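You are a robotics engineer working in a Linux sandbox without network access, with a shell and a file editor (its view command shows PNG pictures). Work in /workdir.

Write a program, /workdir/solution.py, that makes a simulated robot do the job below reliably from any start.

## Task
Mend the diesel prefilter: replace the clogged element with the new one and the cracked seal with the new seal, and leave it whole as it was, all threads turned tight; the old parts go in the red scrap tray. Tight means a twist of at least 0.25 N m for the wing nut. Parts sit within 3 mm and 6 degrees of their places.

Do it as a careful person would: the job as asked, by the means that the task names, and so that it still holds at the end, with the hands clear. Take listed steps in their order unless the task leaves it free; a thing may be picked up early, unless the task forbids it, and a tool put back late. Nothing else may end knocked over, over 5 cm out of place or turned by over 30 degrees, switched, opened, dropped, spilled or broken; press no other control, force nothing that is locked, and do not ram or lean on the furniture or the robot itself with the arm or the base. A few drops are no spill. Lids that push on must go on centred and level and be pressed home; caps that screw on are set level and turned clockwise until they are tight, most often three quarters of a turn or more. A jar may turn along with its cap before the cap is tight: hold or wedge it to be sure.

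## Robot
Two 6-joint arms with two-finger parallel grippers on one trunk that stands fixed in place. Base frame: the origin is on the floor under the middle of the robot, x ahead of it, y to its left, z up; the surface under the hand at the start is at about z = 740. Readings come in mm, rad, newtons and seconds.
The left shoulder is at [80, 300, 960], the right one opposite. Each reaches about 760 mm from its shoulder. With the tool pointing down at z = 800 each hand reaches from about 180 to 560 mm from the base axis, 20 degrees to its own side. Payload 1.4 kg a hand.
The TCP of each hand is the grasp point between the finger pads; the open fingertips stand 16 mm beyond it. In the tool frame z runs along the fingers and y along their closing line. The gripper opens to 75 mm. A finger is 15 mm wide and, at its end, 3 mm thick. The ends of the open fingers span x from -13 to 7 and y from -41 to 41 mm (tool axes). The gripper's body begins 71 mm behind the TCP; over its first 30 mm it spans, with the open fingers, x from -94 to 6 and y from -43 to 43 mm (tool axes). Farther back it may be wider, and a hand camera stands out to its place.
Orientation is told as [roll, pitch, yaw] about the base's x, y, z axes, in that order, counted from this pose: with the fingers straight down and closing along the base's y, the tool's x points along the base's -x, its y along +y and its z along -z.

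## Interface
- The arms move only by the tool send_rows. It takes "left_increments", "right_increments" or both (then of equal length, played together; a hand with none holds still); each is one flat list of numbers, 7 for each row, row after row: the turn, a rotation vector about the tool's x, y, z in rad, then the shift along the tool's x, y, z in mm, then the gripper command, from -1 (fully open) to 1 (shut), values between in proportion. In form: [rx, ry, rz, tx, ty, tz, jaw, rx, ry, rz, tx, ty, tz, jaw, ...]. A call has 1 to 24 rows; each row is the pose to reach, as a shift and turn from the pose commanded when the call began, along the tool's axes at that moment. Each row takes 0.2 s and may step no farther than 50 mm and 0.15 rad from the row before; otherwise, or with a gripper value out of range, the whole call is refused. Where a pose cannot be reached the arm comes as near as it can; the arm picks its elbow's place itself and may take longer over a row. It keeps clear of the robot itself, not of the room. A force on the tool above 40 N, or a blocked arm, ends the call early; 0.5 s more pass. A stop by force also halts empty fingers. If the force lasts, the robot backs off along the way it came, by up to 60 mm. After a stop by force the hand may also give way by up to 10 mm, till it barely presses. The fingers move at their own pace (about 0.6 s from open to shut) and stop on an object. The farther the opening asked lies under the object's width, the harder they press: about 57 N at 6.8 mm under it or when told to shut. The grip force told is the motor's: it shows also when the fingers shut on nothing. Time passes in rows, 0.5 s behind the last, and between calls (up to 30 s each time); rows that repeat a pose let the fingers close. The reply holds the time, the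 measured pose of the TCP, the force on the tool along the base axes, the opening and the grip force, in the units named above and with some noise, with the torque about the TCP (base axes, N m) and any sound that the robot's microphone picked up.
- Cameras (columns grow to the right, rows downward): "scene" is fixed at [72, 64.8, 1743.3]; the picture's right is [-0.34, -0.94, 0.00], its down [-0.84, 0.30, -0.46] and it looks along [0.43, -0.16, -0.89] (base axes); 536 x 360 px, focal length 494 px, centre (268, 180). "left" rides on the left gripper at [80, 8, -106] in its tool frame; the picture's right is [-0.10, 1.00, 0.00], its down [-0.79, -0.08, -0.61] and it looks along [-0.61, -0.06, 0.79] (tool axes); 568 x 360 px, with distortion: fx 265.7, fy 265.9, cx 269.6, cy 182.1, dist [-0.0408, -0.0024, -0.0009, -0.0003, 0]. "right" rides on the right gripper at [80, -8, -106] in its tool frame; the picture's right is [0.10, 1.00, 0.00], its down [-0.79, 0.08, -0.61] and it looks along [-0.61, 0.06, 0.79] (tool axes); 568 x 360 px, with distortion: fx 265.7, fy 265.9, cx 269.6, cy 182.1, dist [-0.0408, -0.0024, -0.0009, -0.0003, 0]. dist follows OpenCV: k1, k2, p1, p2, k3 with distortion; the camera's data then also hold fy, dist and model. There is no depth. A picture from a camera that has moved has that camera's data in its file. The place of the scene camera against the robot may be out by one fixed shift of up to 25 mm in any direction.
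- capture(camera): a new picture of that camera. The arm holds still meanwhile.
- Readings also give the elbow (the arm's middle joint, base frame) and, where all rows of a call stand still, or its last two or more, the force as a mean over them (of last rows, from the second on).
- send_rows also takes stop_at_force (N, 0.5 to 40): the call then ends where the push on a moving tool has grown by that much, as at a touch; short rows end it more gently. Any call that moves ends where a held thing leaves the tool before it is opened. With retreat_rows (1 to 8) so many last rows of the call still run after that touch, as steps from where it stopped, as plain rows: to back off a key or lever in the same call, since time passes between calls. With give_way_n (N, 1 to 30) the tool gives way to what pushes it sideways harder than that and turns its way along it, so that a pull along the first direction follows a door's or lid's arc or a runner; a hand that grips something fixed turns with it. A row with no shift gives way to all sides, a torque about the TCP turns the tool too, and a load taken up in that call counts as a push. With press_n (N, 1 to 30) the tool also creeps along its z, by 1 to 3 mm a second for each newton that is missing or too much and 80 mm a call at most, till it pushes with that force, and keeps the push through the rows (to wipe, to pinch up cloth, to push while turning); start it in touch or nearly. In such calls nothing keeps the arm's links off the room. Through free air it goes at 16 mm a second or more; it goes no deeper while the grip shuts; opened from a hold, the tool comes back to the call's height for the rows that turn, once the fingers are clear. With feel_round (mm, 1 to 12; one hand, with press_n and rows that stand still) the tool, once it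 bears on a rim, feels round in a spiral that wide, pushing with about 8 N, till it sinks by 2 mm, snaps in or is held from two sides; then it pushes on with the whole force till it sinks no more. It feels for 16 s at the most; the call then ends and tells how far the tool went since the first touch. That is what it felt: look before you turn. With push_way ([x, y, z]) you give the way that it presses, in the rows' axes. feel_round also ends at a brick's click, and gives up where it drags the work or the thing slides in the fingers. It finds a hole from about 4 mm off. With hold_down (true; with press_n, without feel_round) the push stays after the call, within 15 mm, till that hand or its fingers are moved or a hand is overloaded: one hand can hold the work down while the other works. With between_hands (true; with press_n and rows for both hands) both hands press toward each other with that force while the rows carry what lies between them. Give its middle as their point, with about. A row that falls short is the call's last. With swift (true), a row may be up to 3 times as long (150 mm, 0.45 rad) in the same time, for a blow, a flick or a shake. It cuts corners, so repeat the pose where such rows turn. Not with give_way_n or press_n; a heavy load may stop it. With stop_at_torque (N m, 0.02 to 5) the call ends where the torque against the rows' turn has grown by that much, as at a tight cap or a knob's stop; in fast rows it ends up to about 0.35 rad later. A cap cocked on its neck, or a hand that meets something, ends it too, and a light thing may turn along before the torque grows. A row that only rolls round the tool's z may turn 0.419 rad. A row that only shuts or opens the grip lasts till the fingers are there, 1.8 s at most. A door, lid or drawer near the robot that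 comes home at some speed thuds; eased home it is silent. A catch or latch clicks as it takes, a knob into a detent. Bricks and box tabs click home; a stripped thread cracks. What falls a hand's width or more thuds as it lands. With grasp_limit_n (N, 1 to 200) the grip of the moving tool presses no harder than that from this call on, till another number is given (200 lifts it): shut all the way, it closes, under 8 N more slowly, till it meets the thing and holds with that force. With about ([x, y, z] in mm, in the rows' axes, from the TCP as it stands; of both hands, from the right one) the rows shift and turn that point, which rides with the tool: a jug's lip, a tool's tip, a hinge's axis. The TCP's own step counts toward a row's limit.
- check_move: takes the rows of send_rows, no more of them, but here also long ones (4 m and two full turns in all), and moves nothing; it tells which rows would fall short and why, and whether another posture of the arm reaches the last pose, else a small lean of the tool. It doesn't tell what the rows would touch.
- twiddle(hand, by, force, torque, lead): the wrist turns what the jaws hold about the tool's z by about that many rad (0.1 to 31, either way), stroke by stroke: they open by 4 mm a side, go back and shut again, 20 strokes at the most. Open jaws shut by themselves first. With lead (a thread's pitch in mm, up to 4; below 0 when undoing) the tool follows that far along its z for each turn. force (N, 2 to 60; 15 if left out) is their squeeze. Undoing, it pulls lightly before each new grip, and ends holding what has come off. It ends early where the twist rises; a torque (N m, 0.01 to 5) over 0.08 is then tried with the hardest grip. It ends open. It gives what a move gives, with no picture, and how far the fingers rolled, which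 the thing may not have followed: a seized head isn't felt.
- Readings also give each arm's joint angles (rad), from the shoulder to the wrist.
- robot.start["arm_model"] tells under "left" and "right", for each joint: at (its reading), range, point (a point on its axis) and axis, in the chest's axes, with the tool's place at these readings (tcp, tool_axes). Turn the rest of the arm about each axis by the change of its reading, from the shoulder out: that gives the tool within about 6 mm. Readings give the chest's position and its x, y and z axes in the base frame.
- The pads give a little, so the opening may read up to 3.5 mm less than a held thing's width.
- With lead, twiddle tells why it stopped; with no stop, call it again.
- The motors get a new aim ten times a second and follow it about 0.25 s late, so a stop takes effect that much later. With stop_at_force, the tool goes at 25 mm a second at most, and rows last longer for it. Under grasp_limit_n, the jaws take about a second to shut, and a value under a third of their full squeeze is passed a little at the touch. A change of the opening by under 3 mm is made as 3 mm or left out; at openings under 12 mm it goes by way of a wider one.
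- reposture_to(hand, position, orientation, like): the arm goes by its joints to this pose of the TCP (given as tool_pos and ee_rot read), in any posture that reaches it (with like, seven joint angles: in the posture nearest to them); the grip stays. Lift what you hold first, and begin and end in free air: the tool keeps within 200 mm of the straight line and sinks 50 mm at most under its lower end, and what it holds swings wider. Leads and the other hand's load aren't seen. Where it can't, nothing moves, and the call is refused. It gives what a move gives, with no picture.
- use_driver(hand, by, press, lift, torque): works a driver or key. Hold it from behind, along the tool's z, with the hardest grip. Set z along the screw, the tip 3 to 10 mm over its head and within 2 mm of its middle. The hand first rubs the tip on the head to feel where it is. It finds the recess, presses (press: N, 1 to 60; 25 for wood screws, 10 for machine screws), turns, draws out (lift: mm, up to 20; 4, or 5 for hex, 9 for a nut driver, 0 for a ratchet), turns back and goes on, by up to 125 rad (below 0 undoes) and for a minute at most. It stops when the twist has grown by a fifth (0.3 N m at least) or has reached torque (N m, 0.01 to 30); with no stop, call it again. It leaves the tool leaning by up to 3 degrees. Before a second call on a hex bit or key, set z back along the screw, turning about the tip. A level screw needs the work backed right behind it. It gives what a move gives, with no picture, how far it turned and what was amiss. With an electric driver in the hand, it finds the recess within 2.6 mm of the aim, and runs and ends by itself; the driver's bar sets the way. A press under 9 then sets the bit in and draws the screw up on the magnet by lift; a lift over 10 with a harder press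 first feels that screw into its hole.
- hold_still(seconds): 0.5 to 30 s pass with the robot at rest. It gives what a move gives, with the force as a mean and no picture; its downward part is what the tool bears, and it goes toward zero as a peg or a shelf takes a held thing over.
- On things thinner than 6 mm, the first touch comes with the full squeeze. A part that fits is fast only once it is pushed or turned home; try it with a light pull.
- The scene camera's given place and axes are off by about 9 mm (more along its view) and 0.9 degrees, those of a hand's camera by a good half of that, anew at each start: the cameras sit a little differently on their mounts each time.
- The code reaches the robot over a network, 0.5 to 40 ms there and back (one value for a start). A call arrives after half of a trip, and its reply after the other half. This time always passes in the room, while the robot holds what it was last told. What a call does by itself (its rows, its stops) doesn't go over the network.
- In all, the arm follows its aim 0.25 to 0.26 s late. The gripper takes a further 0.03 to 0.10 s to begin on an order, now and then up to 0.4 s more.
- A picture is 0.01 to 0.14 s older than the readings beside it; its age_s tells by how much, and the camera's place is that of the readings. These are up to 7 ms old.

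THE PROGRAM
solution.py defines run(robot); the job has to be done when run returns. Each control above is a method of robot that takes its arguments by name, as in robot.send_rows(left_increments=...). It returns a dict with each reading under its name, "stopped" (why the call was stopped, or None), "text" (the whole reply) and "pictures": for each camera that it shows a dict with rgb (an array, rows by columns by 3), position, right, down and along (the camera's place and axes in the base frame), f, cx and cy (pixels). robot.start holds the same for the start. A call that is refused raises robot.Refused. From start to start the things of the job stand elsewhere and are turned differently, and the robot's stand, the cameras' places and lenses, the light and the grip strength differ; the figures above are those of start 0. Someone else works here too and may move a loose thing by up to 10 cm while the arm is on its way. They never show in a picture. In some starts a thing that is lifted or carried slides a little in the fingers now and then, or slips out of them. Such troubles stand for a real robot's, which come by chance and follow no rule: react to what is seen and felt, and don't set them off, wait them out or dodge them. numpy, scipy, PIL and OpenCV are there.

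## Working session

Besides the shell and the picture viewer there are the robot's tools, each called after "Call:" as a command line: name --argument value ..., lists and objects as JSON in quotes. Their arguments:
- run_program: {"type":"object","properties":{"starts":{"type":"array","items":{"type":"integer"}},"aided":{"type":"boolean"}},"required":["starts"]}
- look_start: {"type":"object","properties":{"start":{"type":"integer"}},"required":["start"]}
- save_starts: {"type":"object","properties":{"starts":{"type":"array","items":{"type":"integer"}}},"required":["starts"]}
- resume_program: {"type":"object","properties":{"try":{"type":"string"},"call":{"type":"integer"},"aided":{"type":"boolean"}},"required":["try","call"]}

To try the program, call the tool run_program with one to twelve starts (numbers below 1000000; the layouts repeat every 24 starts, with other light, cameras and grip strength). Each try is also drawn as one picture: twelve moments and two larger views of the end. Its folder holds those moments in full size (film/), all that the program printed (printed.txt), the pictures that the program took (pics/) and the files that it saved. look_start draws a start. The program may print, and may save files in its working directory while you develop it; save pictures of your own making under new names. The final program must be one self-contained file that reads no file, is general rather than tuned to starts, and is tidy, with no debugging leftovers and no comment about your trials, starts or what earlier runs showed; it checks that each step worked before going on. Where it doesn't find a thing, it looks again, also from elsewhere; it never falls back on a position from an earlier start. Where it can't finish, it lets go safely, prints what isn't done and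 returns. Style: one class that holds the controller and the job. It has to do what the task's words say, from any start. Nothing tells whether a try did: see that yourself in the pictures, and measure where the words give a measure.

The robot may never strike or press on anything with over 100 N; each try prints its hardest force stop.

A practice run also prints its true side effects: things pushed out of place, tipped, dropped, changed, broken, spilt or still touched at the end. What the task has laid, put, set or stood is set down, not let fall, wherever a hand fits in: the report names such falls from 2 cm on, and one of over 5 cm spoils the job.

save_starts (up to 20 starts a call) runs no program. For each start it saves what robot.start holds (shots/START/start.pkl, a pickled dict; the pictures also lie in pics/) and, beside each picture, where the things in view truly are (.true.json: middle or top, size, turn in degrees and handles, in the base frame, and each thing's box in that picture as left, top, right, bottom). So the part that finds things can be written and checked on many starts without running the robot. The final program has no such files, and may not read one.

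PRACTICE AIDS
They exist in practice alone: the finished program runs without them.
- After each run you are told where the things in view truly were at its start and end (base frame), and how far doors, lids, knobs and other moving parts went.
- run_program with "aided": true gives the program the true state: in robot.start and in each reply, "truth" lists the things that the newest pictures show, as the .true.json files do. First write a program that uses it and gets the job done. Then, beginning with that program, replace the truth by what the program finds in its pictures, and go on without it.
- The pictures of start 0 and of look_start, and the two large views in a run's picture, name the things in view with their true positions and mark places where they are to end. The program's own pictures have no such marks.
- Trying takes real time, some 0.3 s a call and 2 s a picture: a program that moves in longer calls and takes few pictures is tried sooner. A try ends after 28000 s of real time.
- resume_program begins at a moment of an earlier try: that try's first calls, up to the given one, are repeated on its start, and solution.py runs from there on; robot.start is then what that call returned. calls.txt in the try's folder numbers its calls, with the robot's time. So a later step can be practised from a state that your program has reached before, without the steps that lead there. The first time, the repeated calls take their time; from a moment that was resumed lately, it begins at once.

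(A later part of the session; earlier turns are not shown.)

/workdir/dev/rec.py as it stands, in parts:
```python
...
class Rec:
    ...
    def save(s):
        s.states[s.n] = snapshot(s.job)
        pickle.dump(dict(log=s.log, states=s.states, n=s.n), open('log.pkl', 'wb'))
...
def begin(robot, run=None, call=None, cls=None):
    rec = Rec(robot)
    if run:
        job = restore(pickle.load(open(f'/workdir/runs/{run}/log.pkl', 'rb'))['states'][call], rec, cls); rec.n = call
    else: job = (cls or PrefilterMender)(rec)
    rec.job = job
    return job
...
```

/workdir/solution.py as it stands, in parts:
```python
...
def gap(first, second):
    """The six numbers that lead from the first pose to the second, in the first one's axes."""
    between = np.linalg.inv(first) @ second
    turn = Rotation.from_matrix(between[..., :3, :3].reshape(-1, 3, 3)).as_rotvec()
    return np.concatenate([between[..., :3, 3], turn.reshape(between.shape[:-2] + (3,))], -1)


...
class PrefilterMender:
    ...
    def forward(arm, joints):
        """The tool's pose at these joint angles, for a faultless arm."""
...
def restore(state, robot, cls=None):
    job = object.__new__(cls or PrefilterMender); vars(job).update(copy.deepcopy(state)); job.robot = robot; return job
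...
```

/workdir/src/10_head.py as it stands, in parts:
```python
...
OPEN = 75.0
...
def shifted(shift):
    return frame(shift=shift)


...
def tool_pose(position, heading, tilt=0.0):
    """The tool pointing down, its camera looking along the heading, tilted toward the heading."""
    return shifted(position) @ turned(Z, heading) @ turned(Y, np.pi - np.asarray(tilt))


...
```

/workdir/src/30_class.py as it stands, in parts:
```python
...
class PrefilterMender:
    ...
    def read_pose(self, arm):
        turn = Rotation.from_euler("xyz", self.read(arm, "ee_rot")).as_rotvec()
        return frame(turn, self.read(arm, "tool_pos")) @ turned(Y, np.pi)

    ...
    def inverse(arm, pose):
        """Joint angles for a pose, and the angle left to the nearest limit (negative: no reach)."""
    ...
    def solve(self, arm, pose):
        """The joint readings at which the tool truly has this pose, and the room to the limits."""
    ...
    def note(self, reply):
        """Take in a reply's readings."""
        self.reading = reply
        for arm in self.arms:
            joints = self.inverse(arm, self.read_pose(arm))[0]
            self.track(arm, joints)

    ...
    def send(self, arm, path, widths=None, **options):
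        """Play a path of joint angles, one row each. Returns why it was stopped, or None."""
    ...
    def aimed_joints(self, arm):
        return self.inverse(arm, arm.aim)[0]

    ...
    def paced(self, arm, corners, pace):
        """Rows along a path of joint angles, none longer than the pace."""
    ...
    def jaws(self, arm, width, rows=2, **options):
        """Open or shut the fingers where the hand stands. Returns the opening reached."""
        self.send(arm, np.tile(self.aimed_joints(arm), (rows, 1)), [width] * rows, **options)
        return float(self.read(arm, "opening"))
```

```bash
cd /workdir && cat runs/006_start16/printed.txt | tail -40; tail -16 runs/006_start16/calls.txt; cat dev/mont.py dev/vis0.py dev/geo.py
```

```text
right fingers 1 [-0.1   1.28  1.26] head 0.72 [397.22 -87.96 726.6 ] times 0.2 0.3
left fingers 1 [-0.39 -5.33  4.24] head 0.10 [424.76 231.09 738.54] times 0.2 0.3
True
True
right 0 extra 0.0 True 2 jump [ 0.93 -1.3  -1.43] [0.08 0.17 0.01] slack [-0.  0.  0. -0.  0. -0.] 0.15s
right 0 extra 0.0 True 3 jump [-0.93  0.17 -1.54] [0.12 0.19 0.06] slack [ 0.    0.    0.01  0.01 -0.   -0.  ] 0.15s
right 1.0 extra 0.0 True 4 jump [ 0.93 -0.9  -0.42] [0.06 0.01 0.05] slack [-0.04  0.   -0.   -0.01  0.01  0.  ] 0.13s
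right 1.6 extra 0.0 True 5 jump [ 1.07 -0.26  1.09] [0.12 0.12 0.13] slack [-0.05 -0.01 -0.02 -0.02  0.03  0.01] 0.13s
right 0 extra 0.0 True 6 jump [-0.47 -0.12 -0.49] [-0.01  0.13 -0.03] slack [0.   0.01 0.02 0.02 0.   0.  ] 0.14s
right -1.0 extra 0.0 True 7 jump [-0.13  0.36 -0.12] [-0.03  0.01 -0.07] slack [ 0.03  0.    0.   -0.01 -0.   -0.01] 0.15s
right -1.6 extra 0.0 True 8 jump [-0.58  0.4   0.07] [-0.05  0.09 -0.04] slack [ 0.05 -0.01 -0.   -0.01 -0.03  0.  ] 0.17s
[[-0.19  0.28 -0.22 -0.27  0.6  -0.44]
 [ 0.    0.52  0.4   0.7  -0.73  0.  ]
 [-2.01 -0.25 -0.12 -0.31 -0.96 -0.28]
 [-0.16  0.39  0.18  0.44  0.54 -0.61]
 [-0.57  1.15 -0.02 -0.04 -0.89 -0.26]]
left 0 extra 0.0 True 2 jump [-4.18  0.28 -9.67] [-0.13  0.35  0.05] slack [ 0.  0.  0.  0. -0.  0.] 0.14s
left 0 extra 0.0 True 3 jump [-0.87  3.04 -1.71] [-0.11  0.25 -0.05] slack [ 0.05  0.    0.01  0.01 -0.03 -0.  ] 0.15s
left 1.0 extra 0.2 True 4 jump [-0.36 -0.49  0.04] [0.08 0.16 0.11] slack [-0.01 -0.   -0.   -0.    0.01  0.  ] 0.12s
left 1.6 extra 0.2 True 5 jump [ 0.23 -0.38  0.36] [-0.05 -0.25 -0.13] slack [-0.01 -0.   -0.01 -0.02 -0.04 -0.  ] 0.14s
left 0 extra 0.2 True 6 jump [ 0.55  0.54 -0.5 ] [-0.06  0.03 -0.05] slack [ 0.05  0.02  0.01  0.   -0.03  0.01] 0.15s
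left -1.0 extra 0.1 True 7 jump [0.86 0.35 0.05] [-0.02 -0.07 -0.07] slack [ 0.05 -0.   -0.   -0.    0.01 -0.  ] 0.16s
left -1.6 extra 0.2 True 8 jump [1.21 0.62 0.42] [ 0.01  0.04 -0.18] slack [ 0.12 -0.01 -0.01  0.01 -0.03 -0.  ] 0.17s
[[-0.16  0.08 -0.18 -0.9   1.05  0.29]
 [ 0.    0.59  0.2   0.69 -0.64  0.  ]
 [-1.91  0.02  0.08  0.03 -0.84 -0.15]
 [ 0.07 -1.55  0.59  0.95 -1.28 -0.35]
 [-0.04  1.2  -0.05  0.3  -0.76 -0.22]]
calls 54
56  t=70.4 rel [ -1.7  -3.1 204.7] lag [2.3 2.  0.4] hd -2 F [-10.8, -5.0, -3.0] Tz -0.02 open 75.0 0.0  
(array([ 0.47,  0.67,  0.83,  1.65, -0.03,  0.49]), np.float64(0.12127237580607897))
False
64  t=76.4 rel [ -1.2  -0.1 203.9] lag [0. 0. 0.] hd -1 F [1.8, 1.5, 1.0] Tz -0.02 open 75.0 0.1  
True
65  t=76.4 rel [ -1.7   0.7 203.7] lag [0. 0. 0.] hd -1 F [1.8, 1.5, 1.0] Tz -0.02 open 75.0 0.1  
51 58.3 s send_rows
52 59.1 s send_rows
53 59.1 s capture
54 64.6 s send_rows
55 67.8 s send_rows
56 70.4 s send_rows
57 71.2 s send_rows
58 72.0 s send_rows
59 72.7 s send_rows
60 73.4 s send_rows
61 74.2 s send_rows
62 74.9 s send_rows
63 75.7 s send_rows
64 76.4 s send_rows
65 76.4 s capture
66 76.5 s capture
import sys
from PIL import Image, ImageDraw
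def mont(files,out,cols=3,scale=1.0,rot=True,crop=None):
    ims=[]
    for f in files:
        im=Image.open(f).convert('RGB') if isinstance(f,str) else Image.fromarray(f)
        if crop: im=im.crop(crop)
        if rot and not (isinstance(f,str) and 'scene' in f): im=im.rotate(180)
        im=im.resize((int(im.width*scale),int(im.height*scale)),Image.BICUBIC)
        if isinstance(f,str):
            d=ImageDraw.Draw(im); t='/'.join(f.split('/')[-3:]); d.rectangle((0,0,6*len(t)+4,12),fill='black'); d.text((2,0),t,fill='yellow')
        ims.append(im)
    w=max(i.width for i in ims);h=max(i.height for i in ims)
    cols=min(cols,len(ims))
    W=Image.new('RGB',(w*cols,h*((len(ims)+cols-1)//cols)))
    for i,im in enumerate(ims): W.paste(im,((i%cols)*w,(i//cols)*h))
    W.save(out)
if __name__=='__main__':
    import argparse
    a=argparse.ArgumentParser(); a.add_argument('f',nargs='+'); a.add_argument('-c',type=int,default=3); a.add_argument('-s',type=float,default=1); a.add_argument('-o',default='/tmp/m.png'); a.add_argument('-r',action='store_true'); a.add_argument('--crop')
    a=a.parse_args(); mont(a.f,a.o,a.c,a.s,a.r,tuple(map(int,a.crop.split(','))) if a.crop else None)
import numpy as np, cv2, pickle
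from kin import *
from mont import mont
np.set_printoptions(precision=2,suppress=True,linewidth=170)
def campose(p):
    u,_,v=np.linalg.svd(np.c_[p['right'],p['down'],p['along']]); return T_(u@v,p['position'])
def projc(p,X):
    x=X[...,0]/X[...,2];y=X[...,1]/X[...,2]
    k1,k2,p1,p2,k3=p.get('dist',np.zeros(5)); r=x*x+y*y; g=1+r*(k1+r*(k2+r*k3))
    return np.stack([p['f']*(x*g+2*p1*x*y+p2*(r+2*x*x))+p['cx'],p.get('fy',p['f'])*(y*g+p1*(r+2*y*y)+2*p2*x*y)+p['cy']],-1)
def proj(p,C,X): return projc(p,(np.asarray(X,float)-C[:3,3])@C[:3,:3])
def rays(p,uv):
    K=np.array([[p['f'],0,p['cx']],[0,p.get('fy',p['f']),p['cy']],[0,0,1]])
    n=cv2.undistortPoints(np.asarray(uv,float).reshape(-1,1,2),K,np.array(p.get('dist',np.zeros(5)),float)).reshape(-1,2)
    return np.c_[n,np.ones(len(n))]
def circ(c,r,n=60):
    a=np.linspace(0,2*np.pi,n); return np.c_[c[0]+r*np.cos(a),c[1]+r*np.sin(a),np.full(n,c[2])]
def rect(c,a,b): 
    P=np.array([[-a,-b,0],[a,-b,0],[a,b,0],[-a,b,0],[-a,-b,0]])+np.array(c,float)
    return np.vstack([np.linspace(P[i],P[i+1],8) for i in range(4)])
def views(run):
    L=pickle.load(open(f'/workdir/runs/{run}/log.pkl','rb')); V=[]; last=None
    for i,e in enumerate(L):
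        o=e[2]
        if 'right_tool_pos' in o: last=o
        for h,p in o['pictures'].items():
            if h!='scene': V.append(dict(i=i,h=h,p=p,r=last,C=campose(p),truth=o.get('truth')))
    return L,V
def up(rgb,s): return cv2.resize(rgb,None,fx=s,fy=s,interpolation=cv2.INTER_CUBIC)
def draw(im,uv,s,col=(0,255,0)): cv2.polylines(im,[np.round(((uv+.5)*s-.5)*16).astype(np.int32)],False,col,1,cv2.LINE_AA,4)
def dots(im,uv,s,col=(0,255,0),r=1):
    for u in np.atleast_2d(uv):
        if np.all(np.abs(u)<2000): cv2.circle(im,tuple(np.round(((u+.5)*s-.5)*16).astype(int).tolist()),int(r*16),col,-1,cv2.LINE_AA,4)
def crop(im,c,s,w,h=None):
    h=h or w
    M=np.float32([[1,0,-round(c[0]*s-w/2)],[0,1,-round(c[1]*s-h/2)]]); return cv2.warpAffine(im,M,(w,h))
from vis0 import *
from scipy.optimize import least_squares
LUM=np.array([.33,.34,.33]); WOOD=np.array([.8,.2,-1.]); ANY=np.zeros(3)
def E(P,T,w,tag): return [np.asarray(P,float),np.broadcast_to(T,np.shape(P)).astype(float),np.tile(w,(len(P),1)),np.array([tag]*len(P))]
def line(a,b,n,w,tag,m=.06):
    a=np.array(a,float);b=np.array(b,float); return E(a+np.linspace(m,1-m,n)[:,None]*(b-a),(b-a)/np.linalg.norm(b-a),w,tag)
def ring(c,r,n,w,tag):
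    a=np.arange(n)*2*np.pi/n; u=np.c_[np.cos(a),np.sin(a),0*a]; return E(np.array(c)+r*u,np.c_[-u[:,1],u[:,0],0*a],w,tag)
def sides(c,r,z0,z1,eye,n,w,tag):
    d=eye[:2]-c[:2]; a=np.arctan2(d[1],d[0]); b=np.arccos(min(1,r/np.hypot(*d))); out=[]
    for s in (1,-1):
        x,y=c[0]+r*np.cos(a+s*b),c[1]+r*np.sin(a+s*b)
        out.append(line([x,y,z0],[x,y,z1],n,w,tag) if s>0 else line([x,y,z1],[x,y,z0],n,w,tag))
    return cat(out)
def box(x0,x1,y0,y1,z0,z1,eye,n,w,tag):
    K=[(x0,y0),(x1,y0),(x1,y1),(x0,y1)]; out=[]
    for a,b in zip(K,K[1:]+K[:1]):
        z=z0 if (b[1]-a[1])*(eye[0]-a[0])-(b[0]-a[0])*(eye[1]-a[1])>0 else z1
        out.append(line([*a,z],[*b,z],n[int(a[0]==b[0])],w,tag))
    return cat(out)
def cat(l): return [np.concatenate(x) for x in zip(*l)]
def hidden(P,eye,c,r,z0,z1):
    d=eye-P; dz=np.where(np.abs(d[:,2])<1e-6,1e-6,d[:,2]); ta=(z0-P[:,2])/dz; tb=(z1-P[:,2])/dz
    lo=np.maximum(np.minimum(ta,tb),0); hi=np.minimum(np.maximum(ta,tb),1); o=P[:,:2]-c[:2]
    t=np.clip(-(o*d[:,:2]).sum(1)/(d[:,:2]**2).sum(1),lo,hi)
    return (lo<hi)&(np.linalg.norm(o+t[:,None]*d[:,:2],axis=1)<r)
def find(v,C,e,R):
    P,T,W,_=e; p=v['p']
    if 'im' not in v: v['im']=cv2.GaussianBlur(p['rgb'].astype(np.float32),(0,0),.6)
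    uv=proj(p,C,P); t=proj(p,C,P+.1*T)-uv; t/=np.linalg.norm(t,axis=1)[:,None]+1e-12; n=np.c_[-t[:,1],t[:,0]]
    s=np.arange(-R-1,R+1.01,.25)
    g=(uv[:,None]+s[None,:,None]*n[:,None]).astype(np.float32)
    pr=sum(cv2.remap(v['im'],np.clip(g+(k*t[:,None]),-999,999).astype(np.float32),None,cv2.INTER_LINEAR,borderMode=cv2.BORDER_REPLICATE) for k in (-1,0,1))/3
    d=(pr[:,6:]-pr[:,:-6])/1.5; s=s[3:-3]
    m=np.where((np.abs(W).sum(1)==0)[:,None],np.linalg.norm(d,axis=2)/1.73,(d*W[:,None]).sum(2)); sc=m
    pk=np.zeros_like(m,bool); pk[:,1:-1]=(m[:,1:-1]>=m[:,2:])&(m[:,1:-1]>=m[:,:-2])
    sc=sc*pk*np.exp(-.5*(s/R)**2); k=np.clip(sc.argmax(1),1,len(s)-2); i=np.arange(len(k))
    a,b,c=m[i,k-1],m[i,k],m[i,k+1]; off=s[k]+.25*np.clip(.5*(a-c)/(a-2*b+c-1e-9),-1,1)
    ok=(sc[i,k]>3)&(uv[:,0]>3)&(uv[:,0]<564)&(uv[:,1]>3)&(uv[:,1]<356)&((P-C[:3,3])@C[:3,2]>np.linalg.norm(P-C[:3,3],axis=1)*.5)
    if 'free' in v: ok&=v['free'][np.clip(uv[:,1],0,359).astype(int),np.clip(uv[:,0],0,567).astype(int)]>0
    return uv+off[:,None]*n,n,ok,b
def freemask(V):
    for h in ('left','right'):
        W=[v for v in V if v['h']==h]
        if not W: continue
        A=np.array([v['p']['rgb'].astype(float) for v in W]); m=(np.percentile(A[...,0]-A[...,2],80,axis=0)<22).astype(np.uint8); m[:110]=0
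        for v in W: v['free']=1-cv2.dilate(m,np.ones((9,9)))
def fitgeo(V,g,model,cam,Rs=(5,3,2,1.5,1.5),fixed=()):
    names=[k for k in g if k not in fixed]
    for R in Rs:
        obs=[]
        for v in V:
            C=cam(g,v); e,vis=model(g,C[:3,3],v); m,n,ok,_=find(v,C,e,R); obs.append((m,n,ok&vis,C[:3,3].copy()))
        def res(x,tags=False):
            G={**g,**dict(zip(names,x))}; out=[];tg=[]
            for v,(m,n,ok,eye) in zip(V,obs):
                e,_=model(G,eye,v); out.append(((proj(v['p'],cam(G,v),e[0][ok])-m[ok])*n[ok]).sum(1)); tg.append(e[3][ok])
            return (np.concatenate(out),np.concatenate(tg)) if tags else np.concatenate(out)
        x=np.array([g[k] for k in names],float); r=res(x); J=np.array([(res(x+.01*d)-r)/.01 for d in np.eye(len(x))]).T; d=0*x
        for i in range(10):
            w=1/(1+((r+J@d)/(R/4))**2); d=-np.linalg.solve(J.T@(J*w[:,None])+.1*np.eye(len(x)),J.T@(r*w))
        g={**g,**dict(zip(names,x+d))}
    r,tg=res(x+d,True)
    print({k:round(float(a),2) for k,a in g.items()})
    for t in np.unique(tg): print(t,(tg==t).sum(),'med %.2f mad %.2f'%(np.median(r[tg==t]),1.48*np.median(np.abs(r[tg==t]))),end=' | ')
    print()
    return g
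def showgeo(V,g,model,cam,centre,s=3,w=600,cols=3):
    ims=[]
    for v in V:
        C=cam(g,v); e,vis=model(g,C[:3,3],v); im=up(v['p']['rgb'],s); dots(im,proj(v['p'],C,e[0][vis]),s); ims.append(crop(im,proj(v['p'],C,centre),s,w))
    mont(ims,'/tmp/m.png',cols,rot=True)
def torus(c,R,r,eye,n,w,tag):
    a=np.arange(n)*2*np.pi/n; u=np.c_[np.cos(a),np.sin(a),0*a]; t=np.c_[-u[:,1],u[:,0],0*a]; P=np.array(c)+R*u
    o=np.cross(t,eye-P); o/=np.linalg.norm(o,axis=1)[:,None]
    return cat([E(P+r*o,t,w,tag),E(P-r*o,-t,w,tag)])
def fitfree(V,g,model,Rs=(3,2,1.5,1.5),fixed=(),prior=1e-4):
    names=[k for k in g if k not in fixed]
    def P_(v,G): return {**v['p'],'f':v['p']['f']+G.get('df',0),'fy':v['p']['fy']+G.get('df',0),'cx':v['p']['cx']+G.get('dcx',0),'cy':v['p']['cy']+G.get('dcy',0)}
    def mv(T,d): return T@T_(rot(d[3:]/266),d[:3])
    for R in Rs:
        S=[];TG=[]
        for v in V:
            eye=v['T'][:3,3]; e,vis=model(g,eye,v); p=v['p']; v['p']=P_(v,g); m,n,ok,_=find(v,v['T'],e,R); v['p']=p; ok&=vis; TG.append(e[3][ok])
            def res(G,T): return ((proj(P_(v,G),T,model(G,eye,v)[0][0][ok])-m[ok])*n[ok]).sum(1)
            r=res(g,v['T']); J=np.array([(res({**g,k:g[k]+.01},v['T'])-r)/.01 for k in names]).T; Jc=np.array([(res(g,mv(v['T'],.01*d))-r)/.01 for d in np.eye(6)]).T
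            S.append([r,J,Jc,np.zeros(6)])
        d=np.zeros(len(names))
        for i in range(12):
            H=.1*np.eye(len(d)); b=0*d; keep=[]
            for r,J,Jc,dc in S:
                w=1/(1+((r+J@d+Jc@dc)/(R/4))**2); A=np.linalg.inv(Jc.T@(Jc*w[:,None])+prior*np.eye(6)); Bm=J.T@(Jc*w[:,None]); bc=Jc.T@(r*w)
                H+=J.T@(J*w[:,None])-Bm@A@Bm.T; b+=J.T@(r*w)-Bm@A@bc; keep.append((A,Bm,bc))
            d=-np.linalg.solve(H,b)
            for s,(A,Bm,bc) in zip(S,keep): s[3]=-A@(bc+Bm.T@d)
        g={**g,**{k:g[k]+x for k,x in zip(names,d)}}
        for v,s in zip(V,S): v['T']=mv(v['T'],s[3])
    r=np.concatenate([r+J@d+Jc@dc for r,J,Jc,dc in S]); tg=np.concatenate(TG)
    print({k:round(float(a),2) for k,a in g.items()})
    for t in np.unique(tg): print(t,(tg==t).sum(),'med %.2f mad %.2f'%(np.median(r[tg==t]),1.48*np.median(np.abs(r[tg==t]))),end=' | ')
    print(); return g
GREEN=np.array([1.,-1,0])
```

```bash
cd /workdir && cat > /tmp/a.py <<'E'
import sys,pickle; sys.path.insert(0,'/workdir')
from solution import *
D=pickle.load(open('runs/006_start16/log.pkl','rb'))
for n in range(56,65):
    j=restore(D['states'][n],None); R=j.arms[0]
    k=D['log'][n+1][1]
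    print(n,(R.joints*1000).round(1), np.array(k.get('right_increments',[0]*7))[-7:]*[1000,1000,1000,1,1,1,1], j.reading['right_tool_pos'])
print(D['log'][64][2]['text'])
E
python3 /tmp/a.py; python3 dev/mont.py runs/006_start16/pics/*65*.png runs/006_start16/pics/*66*.png -r -c 2 2>&1 || ls runs/006_start16/pics | tail
```

```text
56 [ 457.5  645.4  872.2 1630.   -40.4  480.7] [12.13  3.31 -3.6  -1.54  3.09 -0.22 -1.  ] [398.1, -103.4, 945.1]
57 [ 464.7  680.1  813.7 1666.8  -28.2  487.6] [-4.73 -2.79 -3.74  1.17  0.39  0.36 -1.  ] [400.9, -100.8, 945.7]
58 [ 468.5  678.2  820.4 1658.   -27.2  488.5] [-4.09  0.64 -0.68  0.97 -1.03 -0.75 -1.  ] [400.8, -99.3, 944.6]
59 [ 468.2  677.2  830.6 1660.9  -27.9  487. ] [ -9.18 -10.1    0.21  -1.5    0.37  -2.44  -1.  ] [398.2, -100.7, 943.0]
60 [ 465.2  669.   834.8 1647.5  -31.1  484.3] [ 0.81  3.72  1.82  0.6  -0.49 -0.82 -1.  ] [400.7, -100.3, 944.7]
61 [ 466.7  671.2  829.7 1652.9  -32.5  485.8] [ 0.72  1.3   1.08  0.24 -0.89 -0.34 -1.  ] [400.1, -99.6, 945.2]
62 [ 466.7  671.1  830.2 1652.5  -32.5  485.8] [ 0.71  1.28  1.08  0.23 -0.89 -0.44 -1.  ] [400.1, -99.6, 945.1]
63 [ 464.2  671.5  812.  1665.5  -31.   485.3] [ 2.13  6.26  0.49  1.29 -0.84  3.77 -1.  ] [401.5, -100.3, 949.3]
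64 [ 465.5  671.7  833.4 1656.8  -32.2  486.5] [0 0 0 0 0 0 0] [398.8, -100.8, 944.4]
clock: 76.4
left_tool_pos: [354.6, -19.6, 932.0]
left_ee_rot: [0.005, -0.665, -0.951]
left_force: [-1.2, 0.9, -1.0]
left_wrist_torque: [0.03, -0.01, -0.01]
left_opening: 75.0
left_finger_force: 0.1
left_joint angles: [0.806, 0.227, 0.0, 1.861, 0.394, 1.487, -0.115]
left_elbow: [115.0, 243.0, 1217.0]
right_tool_pos: [398.8, -100.8, 944.4]
right_ee_rot: [0.019, 0.033, -0.021]
right_force: [1.8, 1.5, 1.0]
right_wrist_torque: [-0.03, 0.04, -0.02]
right_opening: 75.0
right_finger_force: 0.1
right_joint angles: [0.466, 0.67, 0.0, 1.077, 1.414, 1.538, 0.485]
right_elbow: [224.1, -217.1, 1167.1]
right joints allow a turn about the tool's z of: [1.571, -2.618]
chest position: [-0.0, -0.0, 959.9]
chest axes: [[1.0, 0.0, 0.0], [0.0, 1.0, 0.0], [0.0, 0.0, 1.0]]
Traceback (most recent call last):
  File "/workdir/dev/mont.py", line 21, in <module>
    a=a.parse_args(); mont(a.f,a.o,a.c,a.s,a.r,tuple(map(int,a.crop.split(','))) if a.crop else None)
                      ~~~~^^^^^^^^^^^^^^^^^^^^^^^^^^^^^^^^^^^^^^^^^^^^^^^^^^^^^^^^^^^^^^^^^^^^^^^^^^^
  File "/workdir/dev/mont.py", line 6, in mont
    im=Image.open(f).convert('RGB') if isinstance(f,str) else Image.fromarray(f)
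       ~~~~~~~~~~^^^
FileNotFoundError: [Errno 2] No such file or directory: 'runs/006_start16/pics/*65*.png'
055_left.json
055_left.png
059_left.json
059_left.png
062_left.json
062_left.png
077_right.json
077_right.png
078_left.json
078_left.png
```

```bash
cd /workdir && cat > dev/e5.py <<'E'
def run(robot):
    job = begin(robot, '006_start16', 54)
    try:
        R, L = job.arms; H = job.things['head'][:3, 3]
        T = job.things['head'] @ tool_pose([-10, 0, 205], 0, 0)
        job.send(R, job.paced(R, job.solve(R, [shifted([-50, -50, 20]) @ T, T])[0], 40))
        def p(tag): print(tag, ((job.aimed_joints(R) - R.joints) * 1000).round(1), (R.aim[:3, 3] - job.read_pose(R)[:3, 3]).round(1), job.read_pose(R)[:3, 3], job.reading['right_force'])
        p('arr')
        for i in range(6): job.jaws(R, OPEN, 1); p('zero')
        for i in range(3): job.note(job.robot.hold_still(seconds=1)); p('hold')
        for d, n in ((X * .5, 12), (-X * .5, 12), (Y * .5, 10), (-Y * .5, 10), (X * 2, 4), (-X * 2, 4)):
            for i in range(n):
                job.send(R, job.inverse(R, shifted(d) @ R.aim)[0][None]); p(str(d))
        for i in range(4): job.jaws(R, OPEN, 4); p('zero4')
        for d, n in ((X * .5, 6), (-X * .5, 6)):
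            for i in range(n):
                job.send(R, np.tile(job.inverse(R, shifted(d) @ R.aim)[0], (4, 1))); p('4x' + str(d))
        for d, n in ((X * .5, 6), (-X * .5, 6)):
            for i in range(n):
                job.send(R, np.tile(job.inverse(R, shifted(d) @ R.aim)[0], (1, 1)), stop_at_force=35); p('saf' + str(d))
    finally: job.robot.save()
E
dev/mk x1.py e5.py
```

```text
(no output)
```

Call:
resume_program --try "006_start16" --call 54 --aided true

```text
start 16: the program ran to its end; ended at 145 s after 90 calls; force stops 0; side effects: none; picture: runs/007_start16/film.png
truly, at the start (base frame, mm): new seal middle [362.0, -267.0, 755.0], turned -73.0 degrees; new element middle [391.0, -376.0, 770.0], turned 51.0 degrees; element collar middle [400.0, -100.0, 872.0], turned -90.0 degrees; filter bowl middle [400.0, -100.0, 842.0], turned -90.0 degrees; wing nut middle [400.0, -100.0, 899.0], turned -90.0 degrees; clogged element middle [400.0, -100.0, 833.0], turned -90.0 degrees; cracked seal middle [400.0, -100.0, 793.0], turned -90.0 degrees; scrap top [400.0, 170.0, 744.0], turned -90.0 degrees; seal rest middle [362.0, -267.0, 746.0], turned -73.0 degrees; red scrap tray middle [400.0, 170.0, 755.0], turned -90.0 degrees; leaflet middle [626.0, 26.0, 873.0], turned -86.0 degrees
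truly, at the end (base frame, mm): new seal middle [362.0, -267.0, 755.0], turned -73.0 degrees; new element middle [391.0, -376.0, 770.0], turned 51.0 degrees; filter bowl middle [400.0, -100.0, 842.0], turned -90.0 degrees; wing nut middle [400.0, -100.0, 899.0], turned -90.0 degrees; clogged element middle [400.0, -100.0, 833.0], turned -90.0 degrees; cracked seal middle [400.0, -100.0, 793.0], turned -90.0 degrees; scrap top [400.0, 170.0, 744.0], turned -90.0 degrees; seal rest middle [362.0, -267.0, 746.0], turned -73.0 degrees; leaflet middle [626.0, 26.0, 873.0], turned -86.0 degrees; red scrap tray middle [400.0, 170.0, 755.0], turned -90.0 degrees
3] [ 390.3 -101.   943.2] [3.4, 1.2, 0.4]
4x[0.5 0.  0. ] [ 1.1 -7.7  0.8 -3.3  5.9  0.1] [ 0.9 -0.2  2.3] [ 390.3 -101.   943.2] [1.7, 1.2, 0.3]
4x[0.5 0.  0. ] [ 1.1 -5.5 -2.7 -2.   5.9  0.1] [1.3 0.  2.3] [ 390.4 -101.2  943.2] [1.0, 0.7, -0.4]
4x[0.5 0.  0. ] [ 1.8 -3.7 -1.6 -2.1  6.8 -0.3] [1.  0.  1.4] [ 391.2 -101.2  944.1] [-0.9, -0.6, -2.2]
4x[0.5 0.  0. ] [ 1.5 -1.8 -0.1 -0.6  5.3 -1.7] [ 0.3 -0.3  0.5] [ 392.4 -100.9  945. ] [-1.1, -0.5, -0.6]
4x[0.5 0.  0. ] [ 1.   0.4 -3.6  0.8  5.3 -2.2] [ 0.8 -0.3  0.5] [ 392.4 -100.9  945. ] [-2.1, -1.1, -0.7]
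4x[-0.5 -0.  -0. ] [ 1.4 -2.5  1.  -1.   5.3 -1.8] [ 0.2 -0.4  0.5] [ 392.5 -100.8  945. ] [0.8, -0.2, 0.5]
4x[-0.5 -0.  -0. ] [ 0.8 -4.3  4.4 -2.6  5.3 -0.4] [-0.  -0.7  0.4] [ 392.2 -100.5  945.1] [-0.9, -0.4, 0.2]
4x[-0.5 -0.  -0. ] [ 0.8 -5.8  1.  -1.4  4.9 -0.3] [ 0.4 -0.4  1.7] [ 391.3 -100.8  943.8] [2.2, 0.8, 0.3]
4x[-0.5 -0.  -0. ] [ 1.4 -8.   4.5 -2.7  4.9  0.3] [-0.1 -0.4  1.7] [ 391.3 -100.8  943.8] [2.0, 1.0, 0.3]
4x[-0.5 -0.  -0. ] [  1.9 -10.1   8.   -4.1   4.9   0.8] [-0.6 -0.4  1.7] [ 391.3 -100.8  943.8] [2.4, 1.5, 0.7]
4x[-0.5 -0.  -0. ] [ 3.1 -9.3  2.3 -3.2  5.9  2.1] [0.2 0.4 2.6] [ 390.  -101.6  942.9] [3.1, 0.7, 0.9]
saf[0.5 0.  0. ] [ 2.6 -7.2 -1.2 -1.9  5.9  1.5] [0.7 0.4 2.6] [ 390.  -101.6  942.9] [2.4, 1.1, 1.3]
saf[0.5 0.  0. ] [ 2.1 -5.  -4.6 -0.5  5.9  1. ] [1.2 0.4 2.6] [ 390.  -101.6  942.9] [3.4, 1.6, 0.1]
saf[0.5 0.  0. ] [ 1.5 -2.8 -8.6  1.2  5.9  0.5] [1.7 0.4 2.7] [ 390.  -101.6  942.8] [0.1, -0.8, -0.7]
saf[0.5 0.  0. ] [ 2.1 -1.6 -9.7  1.2  5.9  0.1] [1.8 0.7 2.5] [ 390.4 -101.9  943. ] [-1.3, -1.2, -1.2]
saf[0.5 0.  0. ] [  1.2   1.3 -14.4   3.7   5.5  -0.8] [2.3 0.6 2.5] [ 390.4 -101.8  943. ] [-0.3, -0.6, -0.2]
saf[0.5 0.  0. ] [ 0.5  1.9 -4.8  2.1  6.6 -0.7] [ 0.9 -0.6  0.2] [ 392.3 -100.6  945.3] [-1.6, -1.3, -1.0]
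saf[-0.5 -0.  -0. ] [ 1.2 -0.7 -0.5  0.5  6.6 -0. ] [ 0.3 -0.6  0.2] [ 392.4 -100.6  945.3] [-1.1, 0.6, -0.2]
saf[-0.5 -0.  -0. ] [ 0.8 -1.1 -0.2  0.6  6.6 -0.5] [ 0.3 -0.8  0.3] [ 391.9 -100.4  945.2] [-1.2, -0.3, -0.4]
saf[-0.5 -0.  -0. ] [ 1.5 -4.2  4.7 -1.3  6.5  0.3] [-0.4 -0.8  0.3] [ 392.1 -100.4  945.2] [0.3, 0.5, -0.5]
saf[-0.5 -0.  -0. ] [ 1.2 -5.6  1.6 -0.4  6.2  1. ] [ 0.1 -0.6  1.5] [ 391.1 -100.6  944. ] [2.3, 1.5, 0.3]
saf[-0.5 -0.  -0. ] [ 1.7 -7.8  5.1 -1.8  6.2  1.5] [-0.4 -0.6  1.5] [ 391.1 -100.6  944. ] [2.8, 1.0, 0.9]
saf[-0.5 -0.  -0. ] [ 0.2 -8.8  3.4 -2.5  5.9 -0.9] [ 0.4 -0.9  2.2] [ 389.8 -100.3  943.3] [3.7, 2.3, 1.4]
```

```bash
cd /workdir && head -68 runs/007_start16/printed.txt
```

```text
arr [  1.8   7.8 -10.3   6.7   7.3   0.5] [ 0.8 -0.2 -0.6] [ 389.4 -101.   946.1] [-10.4, -5.3, -4.1]
zero [  1.8   9.2 -12.2   9.3   7.2   2.5] [ 0.6 -0.2 -0.6] [ 389.6 -101.   946.1] [-2.8, -1.6, -1.3]
zero [  1.8   9.2 -12.2   9.3   7.2   2.5] [ 0.6 -0.2 -0.6] [ 389.6 -101.   946.1] [-2.4, -2.3, -1.7]
zero [  1.8   9.2 -12.2   9.3   7.2   2.5] [ 0.6 -0.2 -0.6] [ 389.6 -101.   946.1] [-2.7, -1.7, -0.9]
zero [  1.8   9.2 -12.2   9.3   7.2   2.5] [ 0.6 -0.2 -0.6] [ 389.6 -101.   946.1] [-3.0, -1.6, -1.0]
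zero [  1.8   9.2 -12.2   9.3   7.2   2.5] [ 0.6 -0.2 -0.6] [ 389.6 -101.   946.1] [-2.6, -1.2, -1.8]
zero [  1.8   9.2 -12.2   9.3   7.2   2.5] [ 0.6 -0.2 -0.6] [ 389.6 -101.   946.1] [-1.8, -2.3, -1.8]
hold [  1.8   9.2 -12.2   9.3   7.2   2.5] [ 0.6 -0.2 -0.6] [ 389.6 -101.   946.1] [-2.3, -1.3, -0.8]
hold [  1.8   9.2 -12.2   9.3   7.2   2.5] [ 0.6 -0.2 -0.6] [ 389.6 -101.   946.1] [-3.4, -1.8, -2.2]
hold [  1.8   9.2 -12.2   9.3   7.2   2.5] [ 0.6 -0.2 -0.6] [ 389.6 -101.   946.1] [-2.2, -1.6, -0.9]
[0.5 0.  0. ] [ 0.3  6.2 -6.7  8.6  6.3  0.9] [-0.1 -1.1 -0.7] [ 390.8 -100.1  946.2] [-5.1, -2.4, -0.9]
[0.5 0.  0. ] [ 0.6  3.8 -2.8  6.7  5.4 -0.7] [-0.6 -1.1 -0.7] [ 391.8 -100.1  946.2] [-2.1, -0.5, -0.8]
[0.5 0.  0. ] [ 0.1  6.  -6.3  8.1  5.4 -1.2] [-0.1 -1.1 -0.7] [ 391.8 -100.1  946.2] [-2.9, -0.5, -1.7]
[0.5 0.  0. ] [-0.4  8.2 -9.8  9.4  5.4 -1.7] [ 0.4 -1.1 -0.7] [ 391.8 -100.1  946.2] [-2.4, -1.6, -1.7]
[0.5 0.  0. ] [-0.2  2.9 -2.5  4.6  4.6 -1.5] [-0.1 -1.1 -0.5] [ 392.8 -100.1  946. ] [-4.6, -2.5, -0.4]
[0.5 0.  0. ] [-0.1  5.5 -6.4  6.8  6.4 -1.5] [ 0.3 -1.2 -0.6] [ 392.9 -100.   946.1] [-2.3, -1.5, -0.6]
[0.5 0.  0. ] [-0.5  4.6 -5.6  4.3  5.6 -1.7] [ 0.7 -1.  -0.5] [ 393.  -100.2  946. ] [-9.6, -4.4, -3.0]
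[0.5 0.  0. ] [ 0.2  6.1 -6.5  6.9  7.3 -1.1] [ 0.3 -1.2 -0.8] [ 393.9 -100.   946.3] [-2.9, -0.9, -1.1]
[0.5 0.  0. ] [-0.8  2.8 -2.   5.7  7.3 -2.2] [-0.1 -1.9 -0.6] [394.8 -99.3 946.1] [-3.1, -1.4, -1.1]
[0.5 0.  0. ] [ 0.2  2.1  2.8  1.6  7.3 -2.1] [-0.4 -1.6 -1.5] [395.6 -99.6 947. ] [-3.8, -2.3, -1.2]
[0.5 0.  0. ] [-0.7  4.8 -2.5  6.   6.3 -4. ] [-0.2 -1.8 -1.2] [395.9 -99.4 946.7] [-1.9, -1.1, 0.6]
[0.5 0.  0. ] [-1.3  7.5 -6.4  7.3  6.3 -4.7] [ 0.4 -1.8 -1.3] [395.8 -99.4 946.8] [-1.8, -0.5, -0.1]
[-0.5 -0.  -0. ] [-0.8  5.2 -2.8  5.9  6.3 -4.1] [-0.1 -1.8 -1.3] [395.8 -99.4 946.8] [-2.2, -1.6, -0.5]
[-0.5 -0.  -0. ] [ 0.2  3.   0.4  4.8  6.3 -3.1] [-0.7 -1.6 -1.2] [395.9 -99.6 946.7] [1.0, 0.7, -0.1]
[-0.5 -0.  -0. ] [-0.2 -2.2  6.2 -0.7  5.6 -3.4] [-0.6 -1.6 -0.7] [395.3 -99.6 946.2] [1.2, 0.0, 0.5]
[-0.5 -0.  -0. ] [ 0.4 -4.4  9.8 -2.1  5.6 -2.9] [-1.1 -1.6 -0.7] [395.3 -99.6 946.2] [0.3, 0.3, 0.2]
[-0.5 -0.  -0. ] [-1.3 -5.   3.5 -2.8  6.2 -2.4] [ 0.7 -1.5  0.8] [393.  -99.7 944.7] [-5.8, -3.2, -2.4]
[-0.5 -0.  -0. ] [ 0.5 -7.3  8.9 -4.   5.3 -2.7] [-0.5 -1.2  0.5] [ 393.7 -100.   945. ] [0.9, 0.3, -0.9]
[-0.5 -0.  -0. ] [-0.7 -9.1 11.8 -5.2  5.3 -1.8] [-0.6 -1.7  0.5] [393.3 -99.5 945. ] [4.1, 1.5, 0.4]
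[-0.5 -0.  -0. ] [-0.1 -7.9  6.2 -4.8  6.3 -1.2] [ 0.4 -1.1  1.2] [ 391.8 -100.1  944.3] [11.0, 5.0, 2.5]
[-0.5 -0.  -0. ] [  0.1 -10.9   5.8  -5.    6.   -1. ] [ 0.5 -0.9  2.4] [ 391.2 -100.3  943.1] [2.7, 0.6, 1.5]
[-0.5 -0.  -0. ] [  0.8 -12.9   8.9  -6.2   6.   -0.2] [-0.  -0.8  2.4] [ 391.2 -100.4  943.1] [1.9, 1.1, 0.8]
[-0.5 -0.  -0. ] [  0.4 -11.    6.8  -4.7   6.3   1.3] [ 0.2 -0.9  2.2] [ 390.5 -100.3  943.3] [8.6, 3.3, 2.3]
[-0.5 -0.  -0. ] [  1.3 -11.4   6.5  -5.3   5.9   2.2] [ 0.2 -0.4  2.4] [ 390.  -100.8  943.1] [2.5, 1.6, 0.6]
[0.  0.5 0. ] [  1.  -10.5   5.1  -4.8   5.9   2. ] [ 0.4 -0.4  2.4] [ 389.8 -100.3  943.1] [1.5, 1.9, 1.0]
[0.  0.5 0. ] [  2.4 -10.4   4.8  -6.5   6.8   3.4] [0.6 0.2 2.3] [ 389.6 -100.4  943.2] [0.7, 1.0, 0.6]
[0.  0.5 0. ] [ 3.2 -7.7  0.9 -3.5  5.9  4.2] [0.5 0.7 2.3] [ 389.7 -100.4  943.2] [1.6, 1.1, -0.2]
[0.  0.5 0. ] [ 4.3 -6.6 -0.9 -2.9  5.9  5.2] [0.5 1.2 2.3] [ 389.7 -100.4  943.2] [1.8, 0.0, 0.0]
[0.  0.5 0. ] [ 2.9 -6.4  0.1 -3.9  5.9  3.9] [0.8 0.7 2. ] [389.4 -99.4 943.5] [1.5, 0.9, 0.3]
[0.  0.5 0. ] [ 4.1 -4.7 -3.2 -2.4  5.9  5. ] [0.9 1.3 2.1] [389.3 -99.5 943.4] [1.0, 0.9, -1.1]
[0.  0.5 0. ] [ 3.8 -4.6 -0.1 -3.3  5.8  4.7] [0.5 1.  1.4] [389.7 -98.7 944.1] [0.2, 0.3, -1.3]
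[0.  0.5 0. ] [ 4.9 -3.5 -1.9 -2.7  5.8  5.8] [0.5 1.5 1.4] [389.7 -98.7 944.1] [-0.9, -1.5, -1.2]
[0.  0.5 0. ] [ 4.7 -3.7  2.5 -3.3  6.2  5.6] [-0.2  1.   0.5] [390.4 -97.7 945. ] [-7.7, -3.3, -3.6]
[0.  0.5 0. ] [ 5.1 -1.4 -0.3 -1.   5.2  5.9] [-0.3  1.3  0.4] [390.5 -97.5 945.1] [-0.6, -1.0, -0.7]
[-0.  -0.5 -0. ] [ 4.  -2.5  1.5 -1.6  5.2  4.9] [-0.3  0.8  0.4] [390.5 -97.5 945.1] [-1.8, -0.9, -0.3]
[-0.  -0.5 -0. ] [ 3.6 -4.1  4.4 -3.   5.2  4.5] [-0.5  0.5  0.3] [390.7 -97.7 945.2] [1.3, 0.0, -1.0]
[-0.  -0.5 -0. ] [ 3.2 -4.7  5.  -2.   7.   4. ] [-0.6 -0.1  0.4] [390.8 -97.6 945.1] [2.1, 0.1, 0.3]
[-0.  -0.5 -0. ] [ 2.3 -5.8  1.6 -2.4  6.3  1.2] [0.3 0.  1.5] [389.9 -98.2 944. ] [2.8, 1.1, 0.1]
[-0.  -0.5 -0. ] [ 1.2 -6.5  2.3 -2.3  6.3  0.1] [ 0.4 -0.5  1.6] [389.8 -98.2 943.9] [1.7, 1.4, -0.1]
[-0.  -0.5 -0. ] [ 0.1 -7.6  4.  -3.   6.3 -1. ] [ 0.4 -1.   1.6] [389.8 -98.2 943.9] [2.8, 0.4, 0.9]
[-0.  -0.5 -0. ] [ 0.3 -7.8  1.9 -2.4  5.1 -0.8] [ 0.6 -0.6  2.2] [389.6 -99.1 943.3] [2.4, 0.8, -0.3]
[-0.  -0.5 -0. ] [ -0.4 -10.9   6.5  -5.7   6.   -1.5] [ 0.6 -1.1  2.2] [389.6 -99.1 943.3] [2.2, 0.8, 1.1]
[-0.  -0.5 -0. ] [ -1.5 -12.    8.3  -6.3   6.   -2.5] [ 0.6 -1.6  2.2] [389.6 -99.1 943.3] [2.1, 0.6, 0.0]
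[-0.  -0.5 -0. ] [-1.8 -7.4  0.8 -3.4  6.1 -4.9] [ 1.5 -1.4  2.2] [388.7 -99.8 943.3] [2.3, 1.7, 0.5]
[2. 0. 0.] [-2.9 -0.6 -6.6 -0.5  6.  -6. ] [ 2.5 -1.4  1.4] [389.7 -99.8 944.1] [-1.3, -1.0, -1.3]
[2. 0. 0.] [-3.6  4.   0.6  2.4  5.9 -5.9] [ 0.5 -2.7 -1.7] [393.7 -98.5 947.2] [-4.5, -2.5, -2.1]
[2. 0. 0.] [-2.4  6.  -7.5  7.3  5.6 -6.7] [ 0.8 -2.  -0.5] [395.4 -99.2 946. ] [-3.1, -1.6, -0.8]
[2. 0. 0.] [-0.5  1.1  1.7  4.6  6.8 -4.8] [-0.7 -2.1 -0.8] [398.9 -99.1 946.3] [-3.1, -0.7, -1.0]
[-2. -0. -0.] [-0.2 -5.9 10.7  1.3  6.4 -4.5] [-1.8 -2.4 -0.2] [398.  -98.8 945.7] [1.9, 0.8, 0.4]
[-2. -0. -0.] [  0.  -12.6   8.9  -2.5   5.   -2.1] [-0.7 -1.4  2.5] [394.9 -99.8 943. ] [2.3, 1.6, 1.4]
[-2. -0. -0.] [  1.7 -11.1  11.2  -7.6   6.7   0.6] [-0.3 -0.7  1.2] [ 392.5 -100.5  944.3] [2.9, 0.7, -0.2]
[-2. -0. -0.] [  2.  -12.2   8.6  -6.6   5.9   0.9] [-0.1 -0.3  2.2] [ 390.3 -100.9  943.3] [3.5, 2.6, 1.1]
zero4 [  2.2 -12.    7.8  -6.    5.9   1.1] [-0.1 -0.2  2.3] [ 390.3 -101.   943.2] [2.7, -0.2, 0.6]
zero4 [  2.2 -12.    7.8  -6.    5.9   1.1] [-0.1 -0.2  2.3] [ 390.3 -101.   943.2] [3.1, 0.8, 0.3]
zero4 [  2.2 -12.    7.8  -6.    5.9   1.1] [-0.1 -0.2  2.3] [ 390.3 -101.   943.2] [2.4, 0.3, 0.3]
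zero4 [  2.2 -12.    7.8  -6.    5.9   1.1] [-0.1 -0.2  2.3] [ 390.3 -101.   943.2] [1.5, 1.2, 0.6]
4x[0.5 0.  0. ] [ 1.7 -9.8  4.3 -4.7  5.9  0.6] [ 0.4 -0.2  2.3] [ 390.3 -101.   943.2] [3.4, 1.2, 0.4]
4x[0.5 0.  0. ] [ 1.1 -7.7  0.8 -3.3  5.9  0.1] [ 0.9 -0.2  2.3] [ 390.3 -101.   943.2] [1.7, 1.2, 0.3]
```

```bash
cd /workdir && cat > /tmp/a.py <<'E'
import sys,pickle; sys.path.insert(0,'/workdir')
from solution import *
D=pickle.load(open('runs/007_start16/log.pkl','rb'))
A=[];B=[]
for n in sorted(D['states'])[2:]:
    j=restore(D['states'][n],None); R=j.arms[0]
    T=j.forward(R,R.joints); G=gap(T,j.forward(R,R.joints+1e-5*np.eye(6)))/1e-5
    J=np.c_[G[:,:3]@T[:3,:3].T/1000,G[:,3:]@T[:3,:3].T]
    w=np.r_[j.reading['right_force'],j.reading['right_wrist_torque']]
    A.append(j.aimed_joints(R)-R.joints); B.append(-J@w)
A=np.array(A);B=np.array(B)
from scipy.optimize import least_squares
for k in range(6):
    r=least_squares(lambda p:p[0]*A[:,k]+p[1]-B[:,k],[10,0],loss='soft_l1',f_scale=.05)
    print(k,r.x,np.median(np.abs(r.fun)), np.percentile(A[:,k]*1000,[0,10,50,90,100]))
E
python3 /tmp/a.py; python3 dev/mont.py runs/006_start16/pics/077_right.png runs/006_start16/pics/078_left.png -r -c 2
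```

```text
0 [20.61 -0.01] 0.1434630973836321 [-3.57 -0.72  1.17  3.19  5.07]
1 [-38.92  -0.18] 0.15213369660700712 [-12.87 -11.17  -4.32   8.38   9.17]
2 [83.11  0.  ] 0.3338166291510888 [-14.35 -12.17   0.84   8.06  11.84]
3 [-85.55   0.08] 0.2054071341786406 [-7.62 -5.76 -1.78  9.34  9.43]
4 [-19.43   0.11] 0.06736855876835104 [4.61 5.26 5.94 7.2  7.27]
5 [2.64 0.01] 0.05656802902364558 [-6.67 -3.54  0.07  4.01  5.9 ]
```

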